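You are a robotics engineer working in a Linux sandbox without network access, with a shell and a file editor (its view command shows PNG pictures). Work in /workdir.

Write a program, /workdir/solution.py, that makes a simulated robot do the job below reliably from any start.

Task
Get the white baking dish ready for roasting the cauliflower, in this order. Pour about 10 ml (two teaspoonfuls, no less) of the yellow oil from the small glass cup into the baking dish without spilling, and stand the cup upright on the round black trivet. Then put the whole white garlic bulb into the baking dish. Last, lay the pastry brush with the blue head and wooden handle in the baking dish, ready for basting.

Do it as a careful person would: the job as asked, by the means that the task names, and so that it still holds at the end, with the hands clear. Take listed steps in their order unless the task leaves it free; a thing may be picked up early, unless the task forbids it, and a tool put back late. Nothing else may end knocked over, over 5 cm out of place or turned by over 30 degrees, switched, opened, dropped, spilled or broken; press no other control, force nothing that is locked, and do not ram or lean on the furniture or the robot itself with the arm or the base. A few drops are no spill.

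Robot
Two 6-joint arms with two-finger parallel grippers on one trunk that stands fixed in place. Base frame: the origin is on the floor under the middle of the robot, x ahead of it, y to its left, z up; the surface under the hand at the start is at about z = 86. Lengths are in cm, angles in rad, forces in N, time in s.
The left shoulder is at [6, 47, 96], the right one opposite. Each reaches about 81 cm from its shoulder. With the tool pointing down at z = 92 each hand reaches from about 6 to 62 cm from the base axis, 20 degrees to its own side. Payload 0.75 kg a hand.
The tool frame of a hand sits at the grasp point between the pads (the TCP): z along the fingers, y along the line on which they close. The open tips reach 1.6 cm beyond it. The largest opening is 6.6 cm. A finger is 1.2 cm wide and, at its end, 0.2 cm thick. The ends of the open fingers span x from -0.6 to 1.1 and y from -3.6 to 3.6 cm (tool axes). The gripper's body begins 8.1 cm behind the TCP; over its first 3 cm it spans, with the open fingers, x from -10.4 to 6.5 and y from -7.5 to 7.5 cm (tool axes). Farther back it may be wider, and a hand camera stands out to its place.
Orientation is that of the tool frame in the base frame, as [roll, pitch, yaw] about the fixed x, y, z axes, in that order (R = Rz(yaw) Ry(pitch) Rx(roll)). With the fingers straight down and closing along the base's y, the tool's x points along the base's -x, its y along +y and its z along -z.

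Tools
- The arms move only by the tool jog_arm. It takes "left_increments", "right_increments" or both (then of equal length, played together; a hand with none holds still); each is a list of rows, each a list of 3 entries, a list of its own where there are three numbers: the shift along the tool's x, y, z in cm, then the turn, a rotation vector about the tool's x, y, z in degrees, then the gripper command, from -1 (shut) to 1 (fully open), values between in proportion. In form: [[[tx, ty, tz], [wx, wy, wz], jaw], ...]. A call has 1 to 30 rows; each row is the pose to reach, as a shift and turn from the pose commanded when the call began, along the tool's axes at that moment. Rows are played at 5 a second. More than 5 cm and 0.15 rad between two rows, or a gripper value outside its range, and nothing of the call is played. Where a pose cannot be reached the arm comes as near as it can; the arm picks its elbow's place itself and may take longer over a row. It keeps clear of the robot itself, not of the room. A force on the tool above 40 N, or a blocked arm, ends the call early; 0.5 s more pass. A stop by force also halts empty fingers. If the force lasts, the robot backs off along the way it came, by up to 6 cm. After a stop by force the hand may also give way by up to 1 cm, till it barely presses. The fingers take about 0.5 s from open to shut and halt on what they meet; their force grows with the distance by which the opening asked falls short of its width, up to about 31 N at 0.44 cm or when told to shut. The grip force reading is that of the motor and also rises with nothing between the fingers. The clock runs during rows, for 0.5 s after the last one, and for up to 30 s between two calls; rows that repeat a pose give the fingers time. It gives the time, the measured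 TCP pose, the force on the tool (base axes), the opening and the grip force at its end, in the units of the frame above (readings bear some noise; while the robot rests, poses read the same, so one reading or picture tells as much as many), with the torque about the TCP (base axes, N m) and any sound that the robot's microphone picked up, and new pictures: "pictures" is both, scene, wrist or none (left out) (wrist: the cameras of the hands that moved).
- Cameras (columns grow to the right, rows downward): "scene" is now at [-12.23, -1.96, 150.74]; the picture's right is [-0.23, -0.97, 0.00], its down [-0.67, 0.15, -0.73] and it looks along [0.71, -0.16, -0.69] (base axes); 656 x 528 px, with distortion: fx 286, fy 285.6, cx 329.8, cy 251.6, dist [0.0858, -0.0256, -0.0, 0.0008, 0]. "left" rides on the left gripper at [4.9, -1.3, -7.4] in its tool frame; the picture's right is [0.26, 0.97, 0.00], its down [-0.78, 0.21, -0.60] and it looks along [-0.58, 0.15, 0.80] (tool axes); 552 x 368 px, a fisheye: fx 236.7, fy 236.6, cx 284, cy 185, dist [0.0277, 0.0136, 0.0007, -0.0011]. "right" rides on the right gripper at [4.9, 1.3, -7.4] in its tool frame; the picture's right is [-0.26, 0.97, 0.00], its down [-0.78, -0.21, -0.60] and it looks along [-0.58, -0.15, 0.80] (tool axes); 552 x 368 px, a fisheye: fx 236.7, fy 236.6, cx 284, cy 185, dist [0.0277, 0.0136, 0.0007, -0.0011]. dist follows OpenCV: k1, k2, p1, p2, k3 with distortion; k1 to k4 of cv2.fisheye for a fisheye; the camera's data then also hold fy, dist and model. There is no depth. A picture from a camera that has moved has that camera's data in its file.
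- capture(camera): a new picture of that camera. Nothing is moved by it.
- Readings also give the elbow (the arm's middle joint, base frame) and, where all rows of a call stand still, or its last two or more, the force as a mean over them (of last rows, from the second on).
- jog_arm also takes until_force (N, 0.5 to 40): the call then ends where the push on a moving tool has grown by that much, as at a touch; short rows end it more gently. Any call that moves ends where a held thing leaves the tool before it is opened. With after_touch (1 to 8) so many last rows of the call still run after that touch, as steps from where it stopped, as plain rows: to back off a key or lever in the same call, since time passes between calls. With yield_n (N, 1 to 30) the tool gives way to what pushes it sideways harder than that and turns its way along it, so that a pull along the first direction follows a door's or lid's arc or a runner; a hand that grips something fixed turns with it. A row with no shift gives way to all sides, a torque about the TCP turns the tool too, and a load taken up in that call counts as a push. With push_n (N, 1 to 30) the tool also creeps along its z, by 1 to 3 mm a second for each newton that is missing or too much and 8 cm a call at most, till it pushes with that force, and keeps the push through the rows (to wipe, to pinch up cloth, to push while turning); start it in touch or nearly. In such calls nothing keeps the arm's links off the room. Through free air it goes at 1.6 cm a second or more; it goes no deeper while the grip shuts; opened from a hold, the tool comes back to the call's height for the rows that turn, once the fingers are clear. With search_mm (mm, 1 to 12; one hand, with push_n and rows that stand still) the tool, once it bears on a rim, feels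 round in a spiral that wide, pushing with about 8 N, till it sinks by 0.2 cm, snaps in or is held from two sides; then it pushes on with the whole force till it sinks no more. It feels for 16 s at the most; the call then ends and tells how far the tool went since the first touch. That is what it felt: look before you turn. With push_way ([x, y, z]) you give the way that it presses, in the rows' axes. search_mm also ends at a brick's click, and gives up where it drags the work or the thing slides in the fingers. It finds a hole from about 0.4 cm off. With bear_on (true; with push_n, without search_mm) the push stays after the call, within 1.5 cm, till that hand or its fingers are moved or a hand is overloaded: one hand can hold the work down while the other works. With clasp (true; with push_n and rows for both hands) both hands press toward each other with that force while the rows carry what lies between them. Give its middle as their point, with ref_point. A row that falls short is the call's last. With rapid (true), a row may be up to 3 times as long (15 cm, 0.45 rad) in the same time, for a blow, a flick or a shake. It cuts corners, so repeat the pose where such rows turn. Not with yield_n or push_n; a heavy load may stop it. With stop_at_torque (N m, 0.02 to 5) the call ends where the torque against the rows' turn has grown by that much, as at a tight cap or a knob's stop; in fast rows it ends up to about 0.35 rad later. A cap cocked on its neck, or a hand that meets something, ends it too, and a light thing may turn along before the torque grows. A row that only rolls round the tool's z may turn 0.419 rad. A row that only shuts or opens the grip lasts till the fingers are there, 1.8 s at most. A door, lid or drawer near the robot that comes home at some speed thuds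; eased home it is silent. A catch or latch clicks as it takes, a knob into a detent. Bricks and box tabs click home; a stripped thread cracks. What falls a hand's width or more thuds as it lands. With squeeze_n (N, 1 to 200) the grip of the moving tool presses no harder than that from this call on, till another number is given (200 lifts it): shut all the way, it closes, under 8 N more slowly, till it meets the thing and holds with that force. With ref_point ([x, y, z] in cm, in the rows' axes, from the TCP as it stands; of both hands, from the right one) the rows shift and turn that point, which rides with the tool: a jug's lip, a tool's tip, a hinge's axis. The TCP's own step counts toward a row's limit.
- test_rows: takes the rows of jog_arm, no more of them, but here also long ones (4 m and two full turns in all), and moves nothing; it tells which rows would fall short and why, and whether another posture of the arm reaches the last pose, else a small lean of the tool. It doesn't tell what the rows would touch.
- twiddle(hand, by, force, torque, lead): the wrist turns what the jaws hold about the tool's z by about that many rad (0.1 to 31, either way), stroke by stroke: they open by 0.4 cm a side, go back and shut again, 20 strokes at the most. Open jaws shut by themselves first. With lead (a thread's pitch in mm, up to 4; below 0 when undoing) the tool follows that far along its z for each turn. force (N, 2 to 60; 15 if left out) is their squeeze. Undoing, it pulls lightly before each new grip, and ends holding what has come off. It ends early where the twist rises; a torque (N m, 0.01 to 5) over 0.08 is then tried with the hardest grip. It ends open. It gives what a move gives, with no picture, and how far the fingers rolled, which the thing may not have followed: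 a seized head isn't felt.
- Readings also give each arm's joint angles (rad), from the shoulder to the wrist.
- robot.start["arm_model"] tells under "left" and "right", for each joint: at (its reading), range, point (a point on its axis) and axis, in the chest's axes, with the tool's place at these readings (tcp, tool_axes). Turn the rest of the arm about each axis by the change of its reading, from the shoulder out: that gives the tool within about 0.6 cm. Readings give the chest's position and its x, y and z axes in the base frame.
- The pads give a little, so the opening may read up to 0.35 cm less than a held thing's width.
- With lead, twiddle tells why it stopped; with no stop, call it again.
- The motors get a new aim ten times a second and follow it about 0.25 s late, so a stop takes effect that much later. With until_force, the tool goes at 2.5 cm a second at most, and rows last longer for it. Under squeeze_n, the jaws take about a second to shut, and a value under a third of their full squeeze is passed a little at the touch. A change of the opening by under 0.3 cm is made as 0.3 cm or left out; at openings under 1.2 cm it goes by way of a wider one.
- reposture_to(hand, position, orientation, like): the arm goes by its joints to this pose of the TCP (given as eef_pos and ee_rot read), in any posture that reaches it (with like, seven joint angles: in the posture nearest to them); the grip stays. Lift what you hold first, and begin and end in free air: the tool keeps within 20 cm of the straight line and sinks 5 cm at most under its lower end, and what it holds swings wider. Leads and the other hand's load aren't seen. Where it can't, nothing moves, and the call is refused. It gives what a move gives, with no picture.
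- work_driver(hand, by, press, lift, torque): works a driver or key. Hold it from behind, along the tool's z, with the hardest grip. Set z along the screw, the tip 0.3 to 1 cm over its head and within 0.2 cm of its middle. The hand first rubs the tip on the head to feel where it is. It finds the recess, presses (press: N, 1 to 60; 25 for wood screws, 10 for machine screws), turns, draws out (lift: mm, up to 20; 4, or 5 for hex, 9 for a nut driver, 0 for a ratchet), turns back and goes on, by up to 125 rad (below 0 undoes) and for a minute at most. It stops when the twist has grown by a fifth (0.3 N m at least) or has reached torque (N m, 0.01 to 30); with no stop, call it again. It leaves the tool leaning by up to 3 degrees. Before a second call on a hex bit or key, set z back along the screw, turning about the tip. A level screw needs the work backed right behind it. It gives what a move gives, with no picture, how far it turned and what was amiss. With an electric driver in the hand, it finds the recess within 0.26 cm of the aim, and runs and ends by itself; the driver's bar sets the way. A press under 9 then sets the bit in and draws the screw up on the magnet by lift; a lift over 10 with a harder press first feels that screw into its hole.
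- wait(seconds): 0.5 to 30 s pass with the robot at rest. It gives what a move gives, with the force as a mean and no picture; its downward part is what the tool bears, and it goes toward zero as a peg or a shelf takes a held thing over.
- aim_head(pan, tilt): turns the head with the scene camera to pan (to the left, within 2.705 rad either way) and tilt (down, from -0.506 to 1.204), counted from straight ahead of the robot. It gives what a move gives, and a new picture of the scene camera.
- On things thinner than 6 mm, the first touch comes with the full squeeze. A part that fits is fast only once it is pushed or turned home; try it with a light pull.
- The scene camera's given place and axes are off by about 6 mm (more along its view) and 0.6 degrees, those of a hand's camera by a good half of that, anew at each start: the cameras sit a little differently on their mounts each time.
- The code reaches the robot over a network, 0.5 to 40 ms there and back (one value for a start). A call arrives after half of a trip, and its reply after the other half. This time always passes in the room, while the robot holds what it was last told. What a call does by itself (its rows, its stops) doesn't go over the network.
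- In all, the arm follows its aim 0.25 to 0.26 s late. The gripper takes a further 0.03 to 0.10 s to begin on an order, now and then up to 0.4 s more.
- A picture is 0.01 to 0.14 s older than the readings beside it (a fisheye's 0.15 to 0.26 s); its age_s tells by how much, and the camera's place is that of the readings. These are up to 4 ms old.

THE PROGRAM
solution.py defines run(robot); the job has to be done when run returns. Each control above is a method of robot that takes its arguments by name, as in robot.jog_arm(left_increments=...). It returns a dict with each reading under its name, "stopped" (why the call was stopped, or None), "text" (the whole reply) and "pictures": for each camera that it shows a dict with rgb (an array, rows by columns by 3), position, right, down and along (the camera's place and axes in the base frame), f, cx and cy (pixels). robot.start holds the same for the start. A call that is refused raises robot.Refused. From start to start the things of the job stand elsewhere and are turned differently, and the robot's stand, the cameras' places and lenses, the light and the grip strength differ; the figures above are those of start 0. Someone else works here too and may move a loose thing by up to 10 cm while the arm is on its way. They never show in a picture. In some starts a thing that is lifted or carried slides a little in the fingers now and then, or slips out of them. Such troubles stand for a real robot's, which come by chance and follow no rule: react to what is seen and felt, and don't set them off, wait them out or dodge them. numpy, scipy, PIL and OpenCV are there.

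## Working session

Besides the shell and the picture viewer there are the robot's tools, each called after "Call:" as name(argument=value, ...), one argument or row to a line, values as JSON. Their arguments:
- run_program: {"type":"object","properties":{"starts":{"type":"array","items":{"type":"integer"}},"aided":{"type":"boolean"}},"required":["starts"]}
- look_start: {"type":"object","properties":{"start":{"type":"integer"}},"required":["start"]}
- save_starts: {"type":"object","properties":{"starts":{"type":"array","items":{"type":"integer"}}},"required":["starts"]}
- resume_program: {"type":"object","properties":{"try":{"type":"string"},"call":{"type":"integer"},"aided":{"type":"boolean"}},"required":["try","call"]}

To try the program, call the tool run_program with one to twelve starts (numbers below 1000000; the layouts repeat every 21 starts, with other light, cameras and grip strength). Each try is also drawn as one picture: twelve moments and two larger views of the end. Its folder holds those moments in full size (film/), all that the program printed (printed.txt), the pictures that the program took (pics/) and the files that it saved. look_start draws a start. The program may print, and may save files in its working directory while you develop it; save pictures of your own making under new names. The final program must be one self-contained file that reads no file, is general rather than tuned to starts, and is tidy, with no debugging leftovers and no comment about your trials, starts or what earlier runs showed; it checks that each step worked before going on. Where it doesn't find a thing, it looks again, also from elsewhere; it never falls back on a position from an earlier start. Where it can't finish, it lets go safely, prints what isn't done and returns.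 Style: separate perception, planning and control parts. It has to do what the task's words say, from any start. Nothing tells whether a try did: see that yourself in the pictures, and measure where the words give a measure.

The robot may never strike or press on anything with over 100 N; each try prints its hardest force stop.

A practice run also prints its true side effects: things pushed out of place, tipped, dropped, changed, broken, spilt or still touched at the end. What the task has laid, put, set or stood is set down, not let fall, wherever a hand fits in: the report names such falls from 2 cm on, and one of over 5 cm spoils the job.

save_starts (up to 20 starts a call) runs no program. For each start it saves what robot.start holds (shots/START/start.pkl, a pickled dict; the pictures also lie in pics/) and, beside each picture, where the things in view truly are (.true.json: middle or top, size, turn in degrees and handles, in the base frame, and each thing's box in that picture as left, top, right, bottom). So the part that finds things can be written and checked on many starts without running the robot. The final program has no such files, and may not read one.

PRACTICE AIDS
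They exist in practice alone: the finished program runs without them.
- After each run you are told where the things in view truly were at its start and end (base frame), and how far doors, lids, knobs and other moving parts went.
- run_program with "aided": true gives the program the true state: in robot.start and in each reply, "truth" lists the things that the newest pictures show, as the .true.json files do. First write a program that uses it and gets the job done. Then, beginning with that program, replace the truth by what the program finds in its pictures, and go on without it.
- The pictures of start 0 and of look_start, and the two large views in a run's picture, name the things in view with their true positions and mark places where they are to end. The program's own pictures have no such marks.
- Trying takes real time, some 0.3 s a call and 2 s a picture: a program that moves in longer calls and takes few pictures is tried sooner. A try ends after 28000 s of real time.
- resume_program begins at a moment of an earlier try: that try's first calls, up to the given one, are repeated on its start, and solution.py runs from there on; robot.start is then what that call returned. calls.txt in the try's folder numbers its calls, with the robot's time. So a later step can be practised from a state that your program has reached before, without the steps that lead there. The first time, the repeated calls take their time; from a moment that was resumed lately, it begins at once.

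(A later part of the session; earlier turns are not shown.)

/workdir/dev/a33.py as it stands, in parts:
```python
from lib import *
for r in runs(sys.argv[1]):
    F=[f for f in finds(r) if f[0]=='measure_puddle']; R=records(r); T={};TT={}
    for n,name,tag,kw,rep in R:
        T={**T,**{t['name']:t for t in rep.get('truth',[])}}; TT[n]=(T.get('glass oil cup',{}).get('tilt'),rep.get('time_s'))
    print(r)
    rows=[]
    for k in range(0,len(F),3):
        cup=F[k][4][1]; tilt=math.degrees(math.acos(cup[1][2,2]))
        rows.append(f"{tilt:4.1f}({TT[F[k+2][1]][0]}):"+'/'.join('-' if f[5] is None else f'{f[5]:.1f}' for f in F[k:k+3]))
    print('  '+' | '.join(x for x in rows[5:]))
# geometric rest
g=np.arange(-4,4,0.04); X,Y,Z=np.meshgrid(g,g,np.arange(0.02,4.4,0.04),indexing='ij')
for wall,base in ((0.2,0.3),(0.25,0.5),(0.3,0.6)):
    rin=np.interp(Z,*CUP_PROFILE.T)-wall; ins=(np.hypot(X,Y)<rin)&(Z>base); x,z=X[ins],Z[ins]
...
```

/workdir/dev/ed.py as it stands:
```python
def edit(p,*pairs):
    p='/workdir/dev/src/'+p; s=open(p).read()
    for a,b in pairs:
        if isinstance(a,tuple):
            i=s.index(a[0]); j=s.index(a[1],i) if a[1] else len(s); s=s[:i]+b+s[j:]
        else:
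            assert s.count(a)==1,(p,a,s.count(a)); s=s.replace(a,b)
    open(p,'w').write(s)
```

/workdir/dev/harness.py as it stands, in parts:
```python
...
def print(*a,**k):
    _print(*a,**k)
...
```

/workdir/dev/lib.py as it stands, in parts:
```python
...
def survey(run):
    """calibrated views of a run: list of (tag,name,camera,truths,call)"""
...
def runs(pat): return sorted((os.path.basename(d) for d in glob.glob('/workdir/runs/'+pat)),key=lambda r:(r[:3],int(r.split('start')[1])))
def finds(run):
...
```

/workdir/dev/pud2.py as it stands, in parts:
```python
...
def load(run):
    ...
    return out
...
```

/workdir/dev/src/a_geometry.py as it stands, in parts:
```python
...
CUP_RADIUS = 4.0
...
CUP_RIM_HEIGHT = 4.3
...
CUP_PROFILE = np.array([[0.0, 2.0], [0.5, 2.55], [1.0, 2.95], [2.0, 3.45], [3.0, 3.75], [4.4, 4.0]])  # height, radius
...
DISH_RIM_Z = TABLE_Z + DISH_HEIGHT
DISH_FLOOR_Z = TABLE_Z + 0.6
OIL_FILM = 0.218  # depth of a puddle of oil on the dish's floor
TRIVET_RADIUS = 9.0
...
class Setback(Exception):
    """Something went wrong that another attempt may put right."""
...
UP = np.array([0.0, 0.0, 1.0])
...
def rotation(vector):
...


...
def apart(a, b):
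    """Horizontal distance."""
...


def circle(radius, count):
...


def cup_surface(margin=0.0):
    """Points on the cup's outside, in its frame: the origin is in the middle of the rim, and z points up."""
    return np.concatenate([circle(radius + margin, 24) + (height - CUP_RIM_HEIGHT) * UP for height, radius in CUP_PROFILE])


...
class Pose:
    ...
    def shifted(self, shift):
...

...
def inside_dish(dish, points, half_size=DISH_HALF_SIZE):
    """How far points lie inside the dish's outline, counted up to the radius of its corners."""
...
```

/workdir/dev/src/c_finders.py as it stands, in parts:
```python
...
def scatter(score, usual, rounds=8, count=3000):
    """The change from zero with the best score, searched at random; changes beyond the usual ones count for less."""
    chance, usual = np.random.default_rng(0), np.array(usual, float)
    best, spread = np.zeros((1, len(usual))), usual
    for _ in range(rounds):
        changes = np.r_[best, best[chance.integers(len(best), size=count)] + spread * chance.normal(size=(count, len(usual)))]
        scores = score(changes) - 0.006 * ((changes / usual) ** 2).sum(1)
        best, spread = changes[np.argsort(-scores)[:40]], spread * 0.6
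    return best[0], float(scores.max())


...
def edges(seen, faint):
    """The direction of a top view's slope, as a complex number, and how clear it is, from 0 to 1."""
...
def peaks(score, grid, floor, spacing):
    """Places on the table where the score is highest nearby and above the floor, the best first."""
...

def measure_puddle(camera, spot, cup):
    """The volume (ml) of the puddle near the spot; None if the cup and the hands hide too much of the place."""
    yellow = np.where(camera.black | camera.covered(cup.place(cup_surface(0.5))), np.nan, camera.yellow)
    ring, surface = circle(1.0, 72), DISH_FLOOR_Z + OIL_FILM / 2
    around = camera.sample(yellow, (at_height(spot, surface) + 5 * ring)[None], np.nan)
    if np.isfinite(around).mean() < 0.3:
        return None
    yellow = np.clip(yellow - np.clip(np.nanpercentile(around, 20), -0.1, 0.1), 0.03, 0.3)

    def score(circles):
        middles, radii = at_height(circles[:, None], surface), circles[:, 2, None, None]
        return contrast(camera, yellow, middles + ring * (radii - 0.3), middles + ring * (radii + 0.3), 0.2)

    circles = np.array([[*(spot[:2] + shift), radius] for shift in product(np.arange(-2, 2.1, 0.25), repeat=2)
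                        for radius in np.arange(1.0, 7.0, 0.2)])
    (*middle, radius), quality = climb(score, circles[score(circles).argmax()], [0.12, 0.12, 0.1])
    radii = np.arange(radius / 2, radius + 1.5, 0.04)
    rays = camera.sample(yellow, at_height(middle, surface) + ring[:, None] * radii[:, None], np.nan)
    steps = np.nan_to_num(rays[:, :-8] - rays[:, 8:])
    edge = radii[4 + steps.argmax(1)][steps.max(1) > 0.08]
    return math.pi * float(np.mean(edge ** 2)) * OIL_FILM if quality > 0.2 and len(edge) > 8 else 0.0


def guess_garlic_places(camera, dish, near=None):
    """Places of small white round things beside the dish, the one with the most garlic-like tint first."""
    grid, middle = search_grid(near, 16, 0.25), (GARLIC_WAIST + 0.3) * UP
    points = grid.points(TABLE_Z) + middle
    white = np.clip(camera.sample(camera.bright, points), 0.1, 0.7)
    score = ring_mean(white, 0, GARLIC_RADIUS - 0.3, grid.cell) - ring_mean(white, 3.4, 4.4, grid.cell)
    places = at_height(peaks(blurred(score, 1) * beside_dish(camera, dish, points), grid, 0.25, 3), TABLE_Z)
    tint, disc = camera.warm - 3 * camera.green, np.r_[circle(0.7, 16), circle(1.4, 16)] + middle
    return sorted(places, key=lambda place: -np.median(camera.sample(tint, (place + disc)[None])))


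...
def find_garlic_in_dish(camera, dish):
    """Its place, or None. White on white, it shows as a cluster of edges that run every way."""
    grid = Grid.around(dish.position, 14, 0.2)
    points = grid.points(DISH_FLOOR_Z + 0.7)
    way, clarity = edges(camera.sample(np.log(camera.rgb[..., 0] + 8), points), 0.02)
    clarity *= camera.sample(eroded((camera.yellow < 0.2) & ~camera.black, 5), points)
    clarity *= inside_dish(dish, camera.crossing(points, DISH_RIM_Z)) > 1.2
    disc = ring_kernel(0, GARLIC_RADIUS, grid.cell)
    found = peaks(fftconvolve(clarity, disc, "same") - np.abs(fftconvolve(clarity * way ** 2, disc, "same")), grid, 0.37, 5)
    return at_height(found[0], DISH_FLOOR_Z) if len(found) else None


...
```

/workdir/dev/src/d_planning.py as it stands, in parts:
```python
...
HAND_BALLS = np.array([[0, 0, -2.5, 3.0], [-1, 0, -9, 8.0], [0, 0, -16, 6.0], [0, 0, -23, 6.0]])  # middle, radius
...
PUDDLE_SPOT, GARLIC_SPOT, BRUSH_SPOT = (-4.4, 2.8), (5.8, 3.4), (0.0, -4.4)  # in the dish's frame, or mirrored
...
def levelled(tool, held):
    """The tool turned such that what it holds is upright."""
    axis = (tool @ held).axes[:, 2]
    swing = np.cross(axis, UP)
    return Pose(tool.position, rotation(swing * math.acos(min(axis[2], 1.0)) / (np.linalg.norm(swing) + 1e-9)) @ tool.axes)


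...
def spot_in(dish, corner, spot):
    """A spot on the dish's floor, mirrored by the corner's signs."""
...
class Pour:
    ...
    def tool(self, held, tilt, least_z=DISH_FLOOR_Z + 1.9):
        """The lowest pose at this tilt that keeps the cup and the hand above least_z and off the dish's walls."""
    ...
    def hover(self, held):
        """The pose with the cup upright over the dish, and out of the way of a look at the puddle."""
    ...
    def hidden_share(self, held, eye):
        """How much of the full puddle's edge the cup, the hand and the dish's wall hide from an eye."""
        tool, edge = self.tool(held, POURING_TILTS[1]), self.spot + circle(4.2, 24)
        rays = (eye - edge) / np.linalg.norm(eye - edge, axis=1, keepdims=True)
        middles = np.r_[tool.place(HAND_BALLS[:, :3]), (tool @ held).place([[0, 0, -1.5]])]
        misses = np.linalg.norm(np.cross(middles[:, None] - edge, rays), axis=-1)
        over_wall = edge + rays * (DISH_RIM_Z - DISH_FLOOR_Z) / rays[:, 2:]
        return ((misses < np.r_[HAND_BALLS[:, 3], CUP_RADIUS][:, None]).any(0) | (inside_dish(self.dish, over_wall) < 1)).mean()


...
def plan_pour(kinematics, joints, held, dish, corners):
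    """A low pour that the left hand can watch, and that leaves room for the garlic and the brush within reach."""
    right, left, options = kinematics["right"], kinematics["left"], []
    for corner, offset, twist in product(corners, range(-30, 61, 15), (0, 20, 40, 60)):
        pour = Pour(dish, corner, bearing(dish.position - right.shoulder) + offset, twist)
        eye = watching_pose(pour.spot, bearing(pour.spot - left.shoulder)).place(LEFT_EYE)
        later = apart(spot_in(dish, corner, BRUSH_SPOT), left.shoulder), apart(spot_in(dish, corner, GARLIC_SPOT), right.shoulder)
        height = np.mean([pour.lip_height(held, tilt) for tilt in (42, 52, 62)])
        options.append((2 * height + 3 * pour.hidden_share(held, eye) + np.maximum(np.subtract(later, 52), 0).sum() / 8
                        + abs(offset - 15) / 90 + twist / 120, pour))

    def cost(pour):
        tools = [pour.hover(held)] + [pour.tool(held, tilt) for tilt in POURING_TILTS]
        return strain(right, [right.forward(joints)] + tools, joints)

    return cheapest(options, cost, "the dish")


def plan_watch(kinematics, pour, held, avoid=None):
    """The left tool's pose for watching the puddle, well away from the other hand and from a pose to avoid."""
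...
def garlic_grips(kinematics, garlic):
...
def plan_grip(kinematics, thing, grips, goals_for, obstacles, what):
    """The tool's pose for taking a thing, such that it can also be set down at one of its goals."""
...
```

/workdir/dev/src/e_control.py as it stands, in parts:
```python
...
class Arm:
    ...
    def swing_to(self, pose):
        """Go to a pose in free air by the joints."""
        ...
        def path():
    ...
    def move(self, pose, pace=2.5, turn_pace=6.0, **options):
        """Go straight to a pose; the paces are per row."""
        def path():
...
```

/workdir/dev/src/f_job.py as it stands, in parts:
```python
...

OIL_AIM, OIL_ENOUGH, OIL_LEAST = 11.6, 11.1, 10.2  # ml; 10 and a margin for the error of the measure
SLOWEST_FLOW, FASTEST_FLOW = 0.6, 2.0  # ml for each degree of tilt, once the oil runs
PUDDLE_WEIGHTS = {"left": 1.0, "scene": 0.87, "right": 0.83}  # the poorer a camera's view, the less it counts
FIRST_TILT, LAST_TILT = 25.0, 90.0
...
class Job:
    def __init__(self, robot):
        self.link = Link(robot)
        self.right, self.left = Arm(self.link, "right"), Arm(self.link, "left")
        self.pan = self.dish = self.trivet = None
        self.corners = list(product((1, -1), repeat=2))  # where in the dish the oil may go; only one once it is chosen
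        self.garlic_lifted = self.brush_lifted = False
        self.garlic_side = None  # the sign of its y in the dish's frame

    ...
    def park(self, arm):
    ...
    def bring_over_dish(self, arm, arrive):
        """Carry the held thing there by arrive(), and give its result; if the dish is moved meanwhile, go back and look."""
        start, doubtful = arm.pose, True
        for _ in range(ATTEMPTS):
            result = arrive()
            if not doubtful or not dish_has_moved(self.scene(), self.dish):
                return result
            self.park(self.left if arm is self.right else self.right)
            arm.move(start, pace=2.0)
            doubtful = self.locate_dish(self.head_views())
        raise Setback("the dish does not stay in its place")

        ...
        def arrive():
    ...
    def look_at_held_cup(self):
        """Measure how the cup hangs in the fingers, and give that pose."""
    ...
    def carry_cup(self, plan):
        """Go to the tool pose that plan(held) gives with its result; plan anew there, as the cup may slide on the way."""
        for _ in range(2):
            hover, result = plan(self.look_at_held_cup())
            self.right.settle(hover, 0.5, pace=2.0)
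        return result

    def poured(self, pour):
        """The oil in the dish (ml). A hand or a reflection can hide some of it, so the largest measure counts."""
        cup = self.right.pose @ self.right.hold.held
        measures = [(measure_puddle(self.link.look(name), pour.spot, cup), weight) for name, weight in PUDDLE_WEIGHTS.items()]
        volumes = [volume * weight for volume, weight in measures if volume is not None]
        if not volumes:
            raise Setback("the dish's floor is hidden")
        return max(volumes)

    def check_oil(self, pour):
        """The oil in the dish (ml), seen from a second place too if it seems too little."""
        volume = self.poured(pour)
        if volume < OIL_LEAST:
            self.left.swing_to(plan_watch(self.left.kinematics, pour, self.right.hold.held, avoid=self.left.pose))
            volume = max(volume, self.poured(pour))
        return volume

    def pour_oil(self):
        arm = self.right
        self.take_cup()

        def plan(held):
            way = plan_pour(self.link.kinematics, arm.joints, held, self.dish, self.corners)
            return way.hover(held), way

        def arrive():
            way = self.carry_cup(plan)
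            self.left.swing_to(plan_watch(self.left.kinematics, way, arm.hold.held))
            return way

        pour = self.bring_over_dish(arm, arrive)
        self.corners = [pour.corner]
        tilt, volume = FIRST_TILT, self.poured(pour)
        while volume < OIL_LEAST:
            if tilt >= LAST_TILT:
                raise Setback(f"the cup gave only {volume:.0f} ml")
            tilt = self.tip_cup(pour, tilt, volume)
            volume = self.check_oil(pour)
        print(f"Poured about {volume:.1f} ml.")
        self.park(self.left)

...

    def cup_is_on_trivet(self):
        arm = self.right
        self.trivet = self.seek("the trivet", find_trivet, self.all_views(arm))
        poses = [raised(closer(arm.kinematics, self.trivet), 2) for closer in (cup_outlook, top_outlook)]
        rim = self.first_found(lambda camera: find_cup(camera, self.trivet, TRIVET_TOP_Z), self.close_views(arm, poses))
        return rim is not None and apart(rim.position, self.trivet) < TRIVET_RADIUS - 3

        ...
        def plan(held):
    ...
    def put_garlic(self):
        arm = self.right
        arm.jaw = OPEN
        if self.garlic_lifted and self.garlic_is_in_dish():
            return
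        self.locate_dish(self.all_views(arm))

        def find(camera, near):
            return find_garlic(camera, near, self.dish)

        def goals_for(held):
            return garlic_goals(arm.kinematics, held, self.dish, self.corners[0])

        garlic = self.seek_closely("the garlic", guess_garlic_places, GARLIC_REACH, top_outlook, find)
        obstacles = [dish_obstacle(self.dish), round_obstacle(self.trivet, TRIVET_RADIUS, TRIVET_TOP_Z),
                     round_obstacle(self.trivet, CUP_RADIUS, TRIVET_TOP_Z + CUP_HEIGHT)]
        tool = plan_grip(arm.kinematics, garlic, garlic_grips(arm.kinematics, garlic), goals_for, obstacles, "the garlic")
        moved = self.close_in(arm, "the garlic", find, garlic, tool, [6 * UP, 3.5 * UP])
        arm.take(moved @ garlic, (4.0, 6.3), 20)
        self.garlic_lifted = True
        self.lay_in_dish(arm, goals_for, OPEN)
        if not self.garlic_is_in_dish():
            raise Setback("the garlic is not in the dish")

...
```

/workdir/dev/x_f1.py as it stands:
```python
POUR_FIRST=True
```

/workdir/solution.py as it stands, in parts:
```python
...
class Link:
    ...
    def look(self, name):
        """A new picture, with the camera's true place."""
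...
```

View /workdir/dev/v2.png

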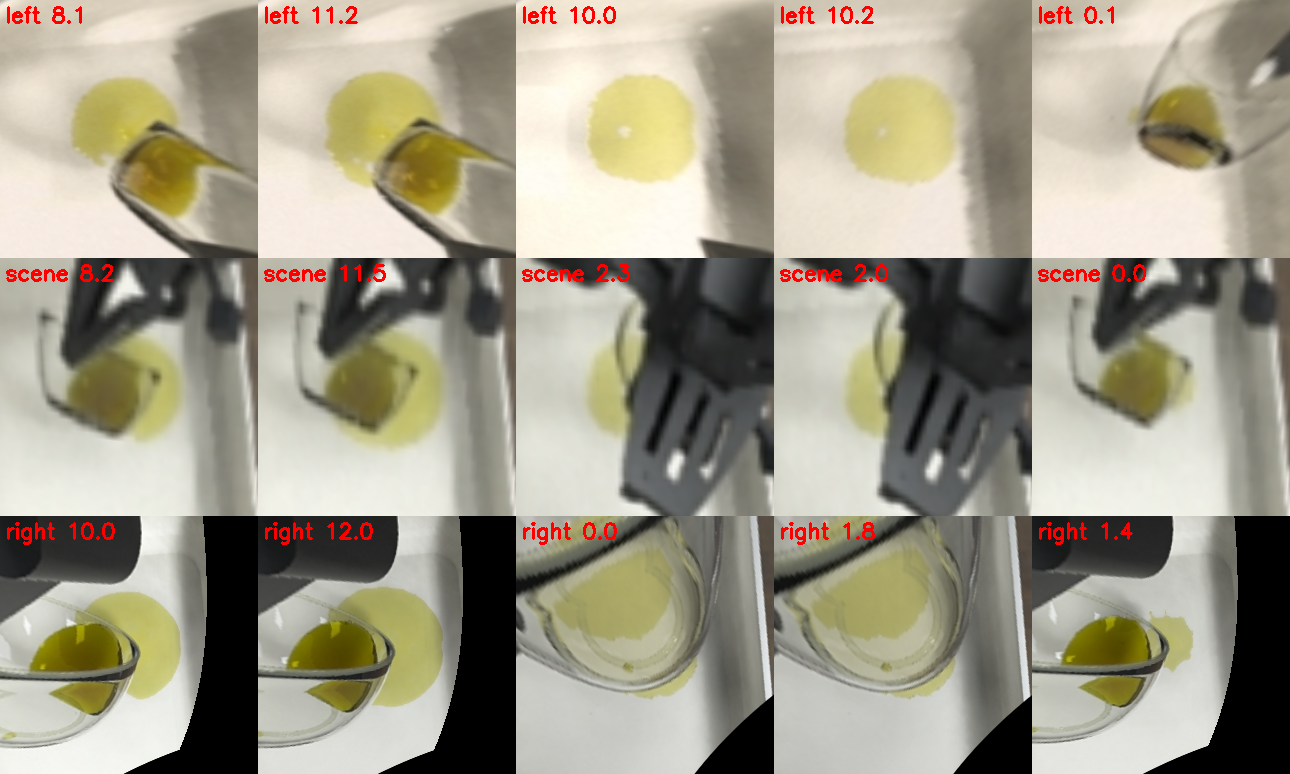

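View /workdir/dev/v.png

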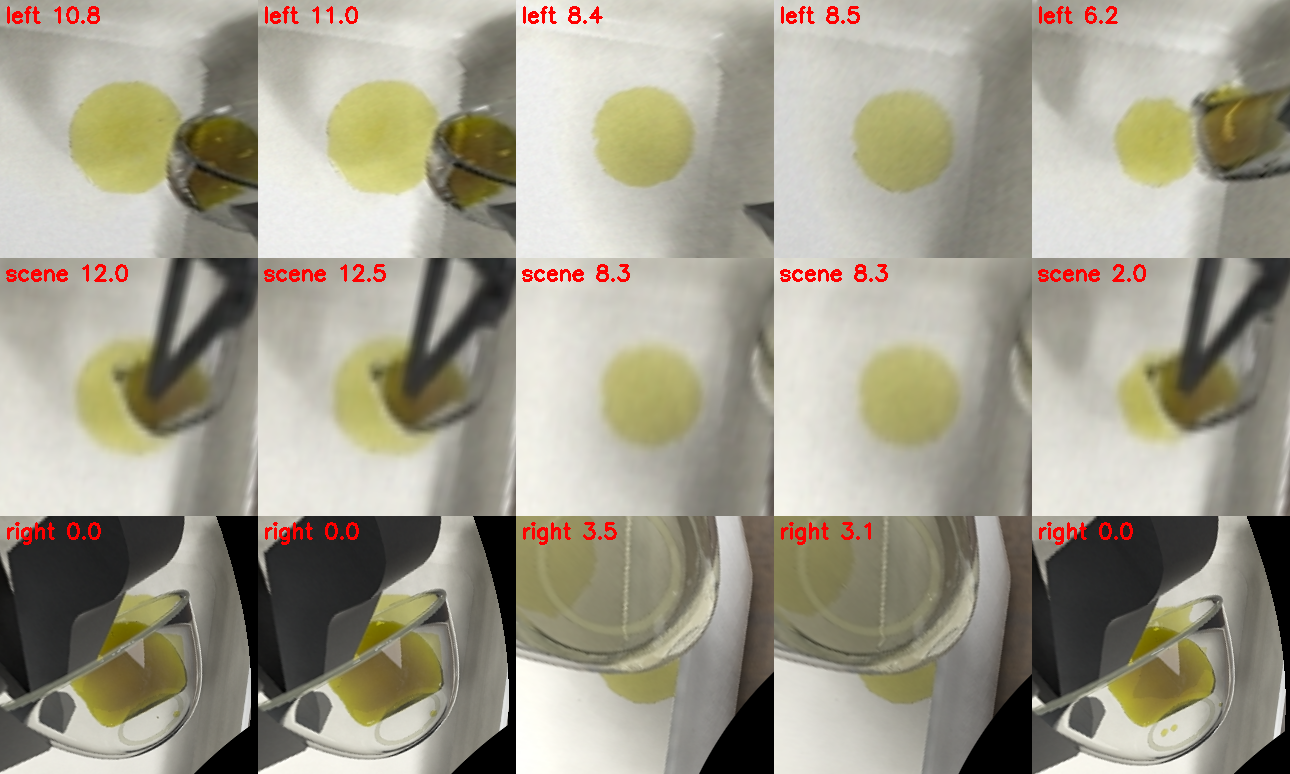

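```bash
cd /workdir/dev; cat > pud8.py <<'E'
from lib import *
import inspect
src=open('src/c_finders.py').read(); a=src.index('def measure_puddle'); b=src.index('def guess_garlic')
s=src[a:b].replace('def measure_puddle','def edges_of'); s=s[:s.index('    return math.pi')]+'    return edge if quality>0.2 and len(edge)>8 else None\n'
exec(s)
out=[]
for r in runs('029_*')+runs('03[034]_*'):
    S={n:cam for tag,c,cam,T,n in survey(r)}; F=[f for f in finds(r) if f[0]=='measure_puddle']
    for k in range(0,len(F),3):
        if (F[k][5] or 0)<7: continue
        cup=Pose(*F[k][4][1])
        if cup.axes[2,2]>0.9: continue
        row=[edges_of(S[f[1]],f[4][0],cup) for f in F[k:k+3]]
        off=[edges_of(S[F[k][1]],F[k][4][0],cup.shifted(d)) for d in ([1.5,0,0],[-1.5,0,0],[0,1.5,0],[0,-1.5,0],[0,0,2])]
        out.append((r,row,off))
pickle.dump(out,open('/tmp/edges.pkl','wb'))
E
python pud8.py; cat > pud9.py <<'E'
import pickle,numpy as np
np.set_printoptions(precision=3,suppress=True)
D=pickle.load(open('/tmp/edges.pkl','rb')); print(len(D))
V={'ms':lambda e:np.mean(e**2),'med':lambda e:np.median(e)**2,'clip':lambda e:np.mean(np.clip(e,np.median(e)-.4,np.median(e)+.4)**2)}
for n,f in V.items():
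    g=lambda e:np.nan if e is None else f(e)
    A=np.array([[g(e) for e in row] for r,row,off in D]); O=np.array([[g(e) for e in off] for r,row,off in D]); B=np.array([V['ms'](row[0]) for r,row,off in D])
    print(n,'left/ms',np.nanpercentile(A[:,0]/B,[0,5,50,95,100]))
    for j in (1,2): print('   cam',j,np.nanpercentile(A[:,j]/A[:,0],[25,50,75,95,100]))
    print('   wrong mask',np.nanpercentile(O/A[:,:1],[0,5,50,95,99,100]))
E
python pud9.py
```

```text
99
ms left/ms [1. 1. 1. 1. 1.]
   cam 1 [0.997 1.042 1.094 1.153 1.286]
   cam 2 [0.979 1.056 1.094 1.171 1.228]
   wrong mask [0.803 0.941 0.999 1.037 1.07  1.268]
med left/ms [0.978 0.989 1.003 1.052 1.126]
   cam 1 [0.991 1.038 1.076 1.134 1.267]
   cam 2 [0.977 1.047 1.096 1.161 1.217]
   wrong mask [0.658 0.969 0.999 1.031 1.056 1.16 ]
clip left/ms [0.999 1.    1.    1.038 1.09 ]
   cam 1 [0.995 1.042 1.08  1.136 1.275]
   cam 2 [0.984 1.057 1.093 1.14  1.205]
   wrong mask [0.712 0.968 0.999 1.027 1.042 1.182]
```

```bash
cd /workdir/dev; cat > /tmp/e.py <<'E'
import sys; sys.path.insert(0,'/workdir/dev')
from ed import edit
edit('c_finders.py',("float(np.mean(edge ** 2)) * OIL_FILM","float(np.median(edge)) ** 2 * OIL_FILM"))
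edit('a_geometry.py',("# depth of a puddle of oil on the dish's floor","# depth of the puddle that running oil makes on the dish's floor"))
edit('f_job.py',
(("OIL_AIM, OIL_ENOUGH","PUDDLE_WEIGHTS"),"""OIL_AIM, OIL_ENOUGH = 11.6, 11.1  # ml; 10 and a margin for the error of the measure
OIL_RUNNING = 6.0  # ml; a puddle of this size leaves no doubt that the oil runs
SLOWEST_FLOW, FASTEST_FLOW = 0.6, 2.0  # ml for each further degree of tilt
"""),
("        self.garlic_lifted = self.brush_lifted = False\n","        self.oil, self.tilt = 0.0, FIRST_TILT  # poured so far, and how far the cup has been tipped for it\n        self.garlic_lifted = self.brush_lifted = False\n"),
(("    def check_oil","    def pour_oil"),'''    def check_oil(self, pour):
        """Look at the puddle with the cup raised; if most of it is missing from two places, believe that."""
        seen = self.poured(pour)
        if seen < self.oil / 2:
            self.left.swing_to(plan_watch(self.left.kinematics, pour, self.right.hold.held, avoid=self.left.pose))
            seen = max(seen, self.poured(pour))
        if seen < self.oil / 2:
            self.oil = seen

'''),
(("        tilt, volume = FIRST_TILT, self","    def cup_is_on_trivet"),'''        while self.oil < OIL_ENOUGH:
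            if self.tilt >= LAST_TILT:
                raise Setback(f"the cup gave only {self.oil:.0f} ml")
            self.tip_cup(pour)
            self.check_oil(pour)
        print(f"Poured about {self.oil:.1f} ml.")
        self.park(self.left)

    def tip_cup(self, pour):
        """Lower the cup into the dish, tip it on step by step till there is enough oil, and raise it again."""
        arm, held = self.right, self.look_at_held_cup()
        arm.move(pour.tool(held, FIRST_TILT - 8, DISH_RIM_Z + 0.8), turn_pace=4.0)
        arm.move(pour.tool(held, FIRST_TILT), pace=1.0)
        while self.oil < OIL_ENOUGH and self.tilt < LAST_TILT:
            step = np.clip((OIL_AIM - self.oil) / FASTEST_FLOW, 0.9, 3.0)
            self.tilt += step
            arm.move(pour.tool(held, self.tilt), turn_pace=2.0, hold=12)
            at_least = self.oil + step * SLOWEST_FLOW if self.oil > OIL_RUNNING else 0.0
            self.oil = max(at_least, self.poured(pour))
        arm.move(pour.tool(held, FIRST_TILT), turn_pace=4.0)
        arm.move(pour.tool(held, FIRST_TILT - 8, DISH_RIM_Z + 0.8), pace=1.0)
        arm.move(pour.hover(held), turn_pace=4.0)

'''))
E
python /tmp/e.py; python mk.py x_f1.py x_spill.py
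```

```text
(no output)
```

Call:
run_program(
  starts=[63,65,67,70,72,73],
  aided=true,
)

```text
start 63: the program ran to its end; ended at 203 s after 117 calls; force stops 0; side effects: spilled 15 ml or g; oil cup is still touched; something was spilt; picture: runs/035_start63/film.png
truly, at the start (base frame, cm): glass oil cup middle [78.0, -29.3, 88.2], turned 175.0 degrees; baking dish middle [35.4, -1.8, 88.7], turned -171.0 degrees; trivet middle [35.0, -48.8, 86.9], turned 35.0 degrees; garlic bulb middle [34.1, -29.1, 88.6], turned 96.0 degrees; pastry brush middle [46.0, 23.8, 86.6], turned -42.0 degrees; seasoning dish middle [58.2, -26.9, 87.2], turned -91.0 degrees; pepper dish middle [58.8, -14.8, 87.2], turned -90.0 degrees; salt dish middle [59.0, -4.0, 87.2], turned -91.0 degrees
truly, at the end (base frame, cm): glass oil cup middle [48.0, -28.9, 96.0], turned 179.0 degrees; baking dish middle [35.4, -1.8, 88.7], turned -171.0 degrees; trivet middle [35.0, -48.8, 86.9], turned 35.0 degrees; garlic bulb middle [34.1, -29.1, 88.6], turned 96.0 degrees; pastry brush middle [46.0, 23.8, 86.6], turned -42.0 degrees; seasoning dish middle [58.2, -26.9, 87.2], turned -91.0 degrees; pepper dish middle [58.8, -14.8, 87.2], turned -90.0 degrees; salt dish middle [59.0, -4.0, 87.2], turned -91.0 degrees; hot plate dial middle [59.4, 50.5, 89.2], turned to -0.0 degrees (shut 0.0, open -240.0); garlic dish middle [77.6, -38.7, 87.2], turned -93.0 degrees; butter pat middle [78.2, -13.5, 87.6]; butter bowl middle [78.0, -11.9, 88.1], turned -90.0 degrees; butter pat middle [80.4, -11.1, 88.2]; steel pot middle [73.5, 53.5, 99.9], turned -90.0 degrees; parmesan bowl middle [79.0, 0.6, 88.2], turned -90.0 degrees
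truly, parts that move: hot plate dial turns from 0 (shut) to -240 (open) degrees: -0 at the start, -0 to -0 on the way, -0 at the end
Poured about 12.1 ml.

start 65: the program ran to its end; ended at 203 s after 120 calls; force stops 0; side effects: spilled 14 ml or g; oil cup is still touched; something was spilt; picture: runs/035_start65/film.png
truly, at the start (base frame, cm): glass oil cup middle [73.3, -22.0, 88.2], turned -168.0 degrees; baking dish middle [33.3, -1.5, 88.7], turned -101.0 degrees; trivet middle [39.5, -45.3, 86.9], turned -45.0 degrees; garlic bulb middle [37.6, -23.1, 88.6], turned -83.0 degrees; pastry brush middle [39.5, 22.9, 86.6], turned -163.0 degrees; hot plate dial middle [59.4, 55.5, 89.2], turned to -0.0 degrees (shut 0.0, open -240.0); seasoning dish middle [58.2, -21.8, 87.2], turned -91.0 degrees; steel pot middle [73.5, 58.5, 99.9], turned -90.0 degrees; pepper dish middle [58.8, -9.8, 87.2], turned -90.0 degrees; hot plate middle [73.4, 58.5, 89.7], turned -90.0 degrees
truly, at the end (base frame, cm): glass oil cup middle [46.6, -29.2, 95.7], turned -165.0 degrees; baking dish middle [33.3, -1.5, 88.7], turned -101.0 degrees; trivet middle [39.5, -45.3, 86.9], turned -45.0 degrees; garlic bulb middle [37.6, -23.1, 88.6], turned -83.0 degrees; pastry brush middle [39.5, 22.9, 86.6], turned -163.0 degrees; seasoning dish middle [58.2, -21.8, 87.2], turned -91.0 degrees; pepper dish middle [58.8, -9.8, 87.2], turned -90.0 degrees; salt dish middle [59.0, 1.0, 87.2], turned -91.0 degrees; hot plate dial middle [59.4, 55.5, 89.2], turned to -0.0 degrees (shut 0.0, open -240.0); garlic dish middle [77.6, -33.7, 87.2], turned -93.0 degrees; teaspoon middle [57.5, -58.0, 86.7], turned -86.0 degrees; butter pat middle [78.2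, -8.5, 87.6]; butter bowl middle [78.0, -6.9, 88.1], turned -90.0 degrees; butter pat middle [80.4, -6.1, 88.2]; small mixing bowl middle [72.5, -58.5, 89.9], turned -90.0 degrees; steel pot middle [73.5, 58.5, 99.9], turned -90.0 degrees
truly, parts that move: hot plate dial turns from 0 (shut) to -240 (open) degrees: -0 at the start, -0 to -0 on the way, -0 at the end
Poured about 13.2 ml.

start 67: the program ran to its end; ended at 209 s after 123 calls; force stops 0; side effects: spilled 9 ml or g; oil cup is still touched; something was spilt; picture: runs/035_start67/film.png
truly, at the start (base frame, cm): glass oil cup middle [74.1, -18.3, 88.2], turned 172.0 degrees; baking dish middle [35.5, 10.4, 88.7], turned -174.0 degrees; trivet middle [36.5, -36.1, 86.9], turned 33.0 degrees; garlic bulb middle [35.8, -16.8, 88.6], turned -123.0 degrees; pastry brush middle [47.6, 36.7, 86.6], turned 139.0 degrees; salt dish middle [59.0, 6.0, 87.2], turned -91.0 degrees; teaspoon middle [57.5, -53.0, 86.7], turned -86.0 degrees; pepper dish middle [58.8, -4.8, 87.2], turned -90.0 degrees
truly, at the end (base frame, cm): glass oil cup middle [42.3, -28.2, 95.2], turned 163.0 degrees; baking dish middle [35.5, 10.4, 88.7], turned -174.0 degrees; trivet middle [36.5, -36.1, 86.9], turned 33.0 degrees; garlic bulb middle [35.8, -16.8, 88.6], turned -123.0 degrees; pastry brush middle [47.6, 36.7, 86.6], turned 139.0 degrees; seasoning dish middle [58.2, -16.9, 87.2], turned -91.0 degrees; pepper dish middle [58.8, -4.8, 87.2], turned -90.0 degrees; teaspoon middle [57.5, -53.0, 86.7], turned -86.0 degrees; hot plate dial middle [59.4, 60.5, 89.2], turned to -0.0 degrees (shut 0.0, open -240.0); salt dish middle [59.0, 6.0, 87.2], turned -91.0 degrees; garlic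 dish middle [77.6, -28.7, 87.2], turned -93.0 degrees; small mixing bowl middle [72.5, -53.5, 89.9], turned -90.0 degrees; steel pot middle [73.5, 63.5, 99.9], turned -90.0 degrees
truly, parts that move: hot plate dial turns from 0 (shut) to -240 (open) degrees: -0 at the start, -0 to -0 on the way, -0 at the end
Poured about 11.9 ml.

start 70: the program ran to its end; ended at 207 s after 129 calls; force stops 0; side effects: spilled 10 ml or g; oil cup is still touched; something was spilt; picture: runs/035_start70/film.png
truly, at the start (base frame, cm): glass oil cup middle [69.8, -26.6, 88.2], turned 34.0 degrees; baking dish middle [35.4, -9.8, 88.7], turned 1.0 degrees; trivet middle [34.8, -50.0, 86.9], turned -5.0 degrees; garlic bulb middle [38.6, -29.1, 88.6], turned 160.0 degrees; pastry brush middle [46.4, 23.7, 86.6], turned 20.0 degrees; hot plate dial middle [59.4, 50.5, 89.2], turned to -0.0 degrees (shut 0.0, open -240.0); seasoning dish middle [58.2, -26.9, 87.2], turned -91.0 degrees; steel pot middle [73.5, 53.5, 99.9], turned -90.0 degrees; pepper dish middle [58.8, -14.8, 87.2], turned -90.0 degrees; hot plate middle [73.4, 53.5, 89.7], turned -90.0 degrees; teaspoon middle [57.5, -63.0, 86.7], turned -86.0 degrees
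truly, at the end (base frame, cm): glass oil cup middle [41.5, -29.1, 95.3], turned 33.0 degrees; baking dish middle [35.4, -9.8, 88.7], turned 1.0 degrees; trivet middle [34.8, -50.0, 86.9], turned -5.0 degrees; garlic bulb middle [38.6, -29.1, 88.6], turned 160.0 degrees; pastry brush middle [46.4, 23.7, 86.6], turned 20.0 degrees; seasoning dish middle [58.2, -26.9, 87.2], turned -91.0 degrees; pepper dish middle [58.8, -14.8, 87.2], turned -90.0 degrees; salt dish middle [59.0, -4.0, 87.2], turned -91.0 degrees; hot plate dial middle [59.4, 50.5, 89.2], turned to -0.0 degrees (shut 0.0, open -240.0); steel pot middle [73.5, 53.5, 99.9], turned -90.0 degrees; garlic dish middle [77.6, -38.7, 87.2], turned -93.0 degrees; butter pat middle [78.2, -13.5, 87.6]; butter bowl middle [78.0, -11.9, 88.1], turned -90.0 degrees; teaspoon middle [57.5, -63.0, 86.7], turned -86.0 degrees; butter pat middle [80.4, -11.1, 88.2]
truly, parts that move: hot plate dial turns from 0 (shut) to -240 (open) degrees: -0 at the start, -0 to -0 on the way, -0 at the end
Poured about 12.9 ml.

start 72: the program ran to its end; ended at 191 s after 113 calls; force stops 0; side effects: spilled 18 ml or g; oil cup is still touched; something was spilt; picture: runs/035_start72/film.png
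truly, at the start (base frame, cm): glass oil cup middle [78.8, -28.2, 88.2], turned 127.0 degrees; baking dish middle [36.2, -12.8, 88.7], turned 173.0 degrees; trivet middle [41.0, -50.5, 86.9], turned -9.0 degrees; garlic bulb middle [34.5, -30.3, 88.6], turned -168.0 degrees; pastry brush middle [34.5, 28.2, 86.6], turned -82.0 degrees; hot plate dial middle [59.4, 50.5, 89.2], turned to -0.0 degrees (shut 0.0, open -240.0); steel pot middle [73.5, 53.5, 99.9], turned -90.0 degrees; seasoning dish middle [58.2, -26.9, 87.2], turned -91.0 degrees; hot plate middle [73.4, 53.5, 89.7], turned -90.0 degrees; pepper dish middle [58.8, -14.8, 87.2], turned -90.0 degrees
truly, at the end (base frame, cm): glass oil cup middle [39.9, -28.8, 95.7], turned 141.0 degrees; baking dish middle [36.2, -12.8, 88.7], turned 173.0 degrees; trivet middle [41.0, -50.5, 86.9], turned -9.0 degrees; garlic bulb middle [34.5, -30.3, 88.6], turned -168.0 degrees; pastry brush middle [34.5, 28.2, 86.6], turned -82.0 degrees; seasoning dish middle [58.2, -26.9, 87.2], turned -91.0 degrees; pepper dish middle [58.8, -14.8, 87.2], turned -90.0 degrees; salt dish middle [59.0, -4.0, 87.2], turned -91.0 degrees; hot plate dial middle [59.4, 50.5, 89.2], turned to -0.0 degrees (shut 0.0, open -240.0); garlic dish middle [77.6, -38.7, 87.2], turned -93.0 degrees; steel pot middle [73.5, 53.5, 99.9], turned -90.0 degrees; butter pat middle [78.2, -13.5, 87.6]; butter bowl middle [78.0, -11.9, 88.1], turned -90.0 degrees
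truly, parts that move: hot plate dial turns from 0 (shut) to -240 (open) degrees: -0 at the start, -0 to -0 on the way, -0 at the end
Poured about 11.1 ml.

start 73: the program ran to its end; ended at 203 s after 117 calls; force stops 0; side effects: spilled 17 ml or g; oil cup is still touched; something was spilt; picture: runs/035_start73/film.png
truly, at the start (base frame, cm): glass oil cup middle [68.8, -24.1, 88.2], turned 179.0 degrees; baking dish middle [34.5, 4.5, 88.7], turned -2.0 degrees; trivet middle [42.1, -39.1, 86.9], turned 171.0 degrees; garlic bulb middle [30.7, -15.1, 88.6], turned -101.0 degrees; pastry brush middle [40.2, 30.0, 86.6], turned 159.0 degrees; salt dish middle [59.0, 1.0, 87.2], turned -91.0 degrees; teaspoon middle [57.5, -58.0, 86.7], turned -86.0 degrees; pepper dish middle [58.8, -9.8, 87.2], turned -90.0 degrees
truly, at the end (base frame, cm): glass oil cup middle [41.5, -28.8, 94.7], turned -174.0 degrees; baking dish middle [34.5, 4.5, 88.7], turned -2.0 degrees; trivet middle [42.1, -39.1, 86.9], turned 171.0 degrees; garlic bulb middle [30.7, -15.1, 88.6], turned -101.0 degrees; pastry brush middle [40.2, 30.0, 86.6], turned 159.0 degrees; seasoning dish middle [58.2, -21.8, 87.2], turned -91.0 degrees; pepper dish middle [58.8, -9.8, 87.2], turned -90.0 degrees; hot plate dial middle [59.4, 55.5, 89.2], turned to -0.0 degrees (shut 0.0, open -240.0); salt dish middle [59.0, 1.0, 87.2], turned -91.0 degrees; teaspoon middle [57.5, -58.0, 86.7], turned -86.0 degrees; garlic dish middle [77.6, -33.7, 87.2], turned -93.0 degrees; steel pot middle [73.5, 58.5, 99.9], turned -90.0 degrees; butter pat middle [78.2, -8.5, 87.6]; butter bowl middle [78.0, -6.9, 88.1], turned -90.0 degrees
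truly, parts that move: hot plate dial turns from 0 (shut) to -240 (open) degrees: -0 at the start, -0 to -0 on the way, -0 at the end
Poured about 12.6 ml.
```

```bash
cd /workdir/dev; python a33.py '035_*' | head -12
```

```text
035_start63
  43.1(44):0.2/0.0/0.0 | 45.9(47):1.0/0.0/0.2 | 49.3(50):6.8/0.0/6.1 | 51.4(52):9.2/9.0/9.0 | 52.5(53):12.1/12.3/12.8 |  0.2(2):13.1/13.2/5.7
035_start65
  42.6(43):0.0/0.0/0.0 | 46.3(47):0.6/0.0/0.0 | 49.0(49):5.2/0.0/5.8 | 51.6(52):7.6/0.0/7.8 | 54.2(54):9.7/3.5/11.1 | 55.2(55):11.9/15.1/12.8 |  0.2(0):12.1/12.2/12.6
035_start67
  42.6(46):0.1/0.0/0.0 | 46.1(49):0.3/0.0/0.0 | 48.8(52):2.9/0.0/0.2 | 52.1(55):6.5/0.4/7.4 | 54.6(58):8.2/0.9/9.6 | 56.4(60):11.6/8.3/14.3 |  0.2(5):13.5/13.5/13.4
035_start70
  43.2(42):0.0/0.0/0.0 | 46.1(45):0.0/0.0/0.0 | 48.9(48):0.6/0.0/0.0 | 51.9(51):3.9/0.0/0.2 | 54.8(54):5.0/0.0/0.2 | 58.3(57):9.0/1.4/7.4 | 59.2(58):11.0/8.8/5.3 | 60.4(59):12.9/12.4/5.8 |  0.3(1):10.4/9.9/-
035_start72
  43.0(43):0.5/0.0/- | 46.1(46):3.1/0.2/- | 49.0(49):7.2/5.2/- | 51.4(51):11.1/11.5/- |  0.1(0):11.8/11.9/7.6
035_start73
  42.9(43):0.6/0.0/0.0 | 45.7(46):3.5/0.2/2.1 | 49.0(49):8.6/8.0/8.0 | 50.5(51):10.9/9.8/10.5 | 51.4(52):12.6/11.4/12.4 |  0.4(6):11.3/2.0/-
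```

```bash
cd /workdir/dev; cat > /tmp/e.py <<'E'
import sys; sys.path.insert(0,'/workdir/dev')
from ed import edit
edit('f_job.py',("11.6, 11.1  #","11.3, 10.9  #"),
('''        """Carry the held thing there by arrive(), and give its result; if the dish is moved meanwhile, go back and look."""''',
'''        """Carry the held thing there by arrive() and give its result; start over if the dish is moved meanwhile."""'''),
('''        """Go to the tool pose that plan(held) gives with its result; plan anew there, as the cup may slide on the way."""''',
'''        """Go to the tool pose that plan(held) gives with its result; plan anew there, as the cup may have slid."""'''),
('''        measures = [(measure_puddle(self.link.look(name), pour.spot, cup), weight) for name, weight in PUDDLE_WEIGHTS.items()]
        volumes = [volume * weight for volume, weight in measures if volume is not None]
''','''        measures = {name: measure_puddle(self.link.look(name), pour.spot, cup) for name in PUDDLE_WEIGHTS}
        volumes = [volume * PUDDLE_WEIGHTS[name] for name, volume in measures.items() if volume is not None]
'''),
('''        tool = plan_grip(arm.kinematics, garlic, garlic_grips(arm.kinematics, garlic), goals_for, obstacles, "the garlic")
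''','''        tool = plan_grip(arm.kinematics, garlic, garlic_grips(arm.kinematics, garlic), goals_for,
                         obstacles, "the garlic")
'''))
edit('a_geometry.py',
('''    return np.concatenate([circle(radius + margin, 24) + (height - CUP_RIM_HEIGHT) * UP for height, radius in CUP_PROFILE])''',
'''    rings = [circle(radius + margin, 24) + (height - CUP_RIM_HEIGHT) * UP for height, radius in CUP_PROFILE]
    return np.concatenate(rings)'''))
edit('c_finders.py',
('''        changes = np.r_[best, best[chance.integers(len(best), size=count)] + spread * chance.normal(size=(count, len(usual)))]
''','''        parents = best[chance.integers(len(best), size=count)]
        changes = np.r_[best, parents + spread * chance.normal(size=parents.shape)]
'''),
('''    found = peaks(fftconvolve(clarity, disc, "same") - np.abs(fftconvolve(clarity * way ** 2, disc, "same")), grid, 0.37, 5)
''','''    aligned = np.abs(fftconvolve(clarity * way ** 2, disc, "same"))
    found = peaks(fftconvolve(clarity, disc, "same") - aligned, grid, 0.37, 5)
'''))
edit('d_planning.py',
('''    return Pose(tool.position, rotation(swing * math.acos(min(axis[2], 1.0)) / (np.linalg.norm(swing) + 1e-9)) @ tool.axes)''',
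'''    swing *= math.acos(min(axis[2], 1.0)) / (np.linalg.norm(swing) + 1e-9)
    return Pose(tool.position, rotation(swing) @ tool.axes)'''),
('''        return ((misses < np.r_[HAND_BALLS[:, 3], CUP_RADIUS][:, None]).any(0) | (inside_dish(self.dish, over_wall) < 1)).mean()''',
'''        blocked = (misses < np.r_[HAND_BALLS[:, 3], CUP_RADIUS][:, None]).any(0)
        return (blocked | (inside_dish(self.dish, over_wall) < 1)).mean()'''),
('''        later = apart(spot_in(dish, corner, BRUSH_SPOT), left.shoulder), apart(spot_in(dish, corner, GARLIC_SPOT), right.shoulder)
''','''        stretch = sum(max(0.0, apart(spot_in(dish, corner, spot), arm.shoulder) - 52)
                      for spot, arm in ((BRUSH_SPOT, left), (GARLIC_SPOT, right)))
'''),
('''        options.append((2 * height + 3 * pour.hidden_share(held, eye) + np.maximum(np.subtract(later, 52), 0).sum() / 8
                        + abs(offset - 15) / 90 + twist / 120, pour))
''','''        awkwardness = abs(offset - 15) / 90 + twist / 120
        options.append((2 * height + 3 * pour.hidden_share(held, eye) + stretch / 8 + awkwardness, pour))
'''))
E
python /tmp/e.py; awk 'length>120{print FILENAME": "FNR": "length}' src/*.py; python mk.py; python - <<'E'
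import ast,re,collections
s=open('/workdir/solution.py').read(); t=ast.parse(s)
names=collections.Counter(re.findall(r'[A-Za-z_][A-Za-z_0-9]*',s))
for n in ast.walk(t):
    if isinstance(n,(ast.FunctionDef,ast.ClassDef)) and names[n.name]<2: print('unused',n.name)
    if isinstance(n,ast.Name) and isinstance(n.ctx,ast.Store) and names[n.id]<2: print('unused',n.id)
    if isinstance(n,ast.FunctionDef):
        used={x.id for x in ast.walk(n) if isinstance(x,ast.Name) and isinstance(x.ctx,ast.Load)}
        for a in n.args.args:
            if a.arg not in used and a.arg not in('self','_'): print('arg',n.name,a.arg)
        for x in ast.walk(n):
            if isinstance(x,ast.Name) and isinstance(x.ctx,ast.Store) and x.id not in used and x.id!='_': print('local',n.name,x.id)
print(len(s.split('\n')))
E
python mk.py x_none.py
```

```text
unused __matmul__
1607
```

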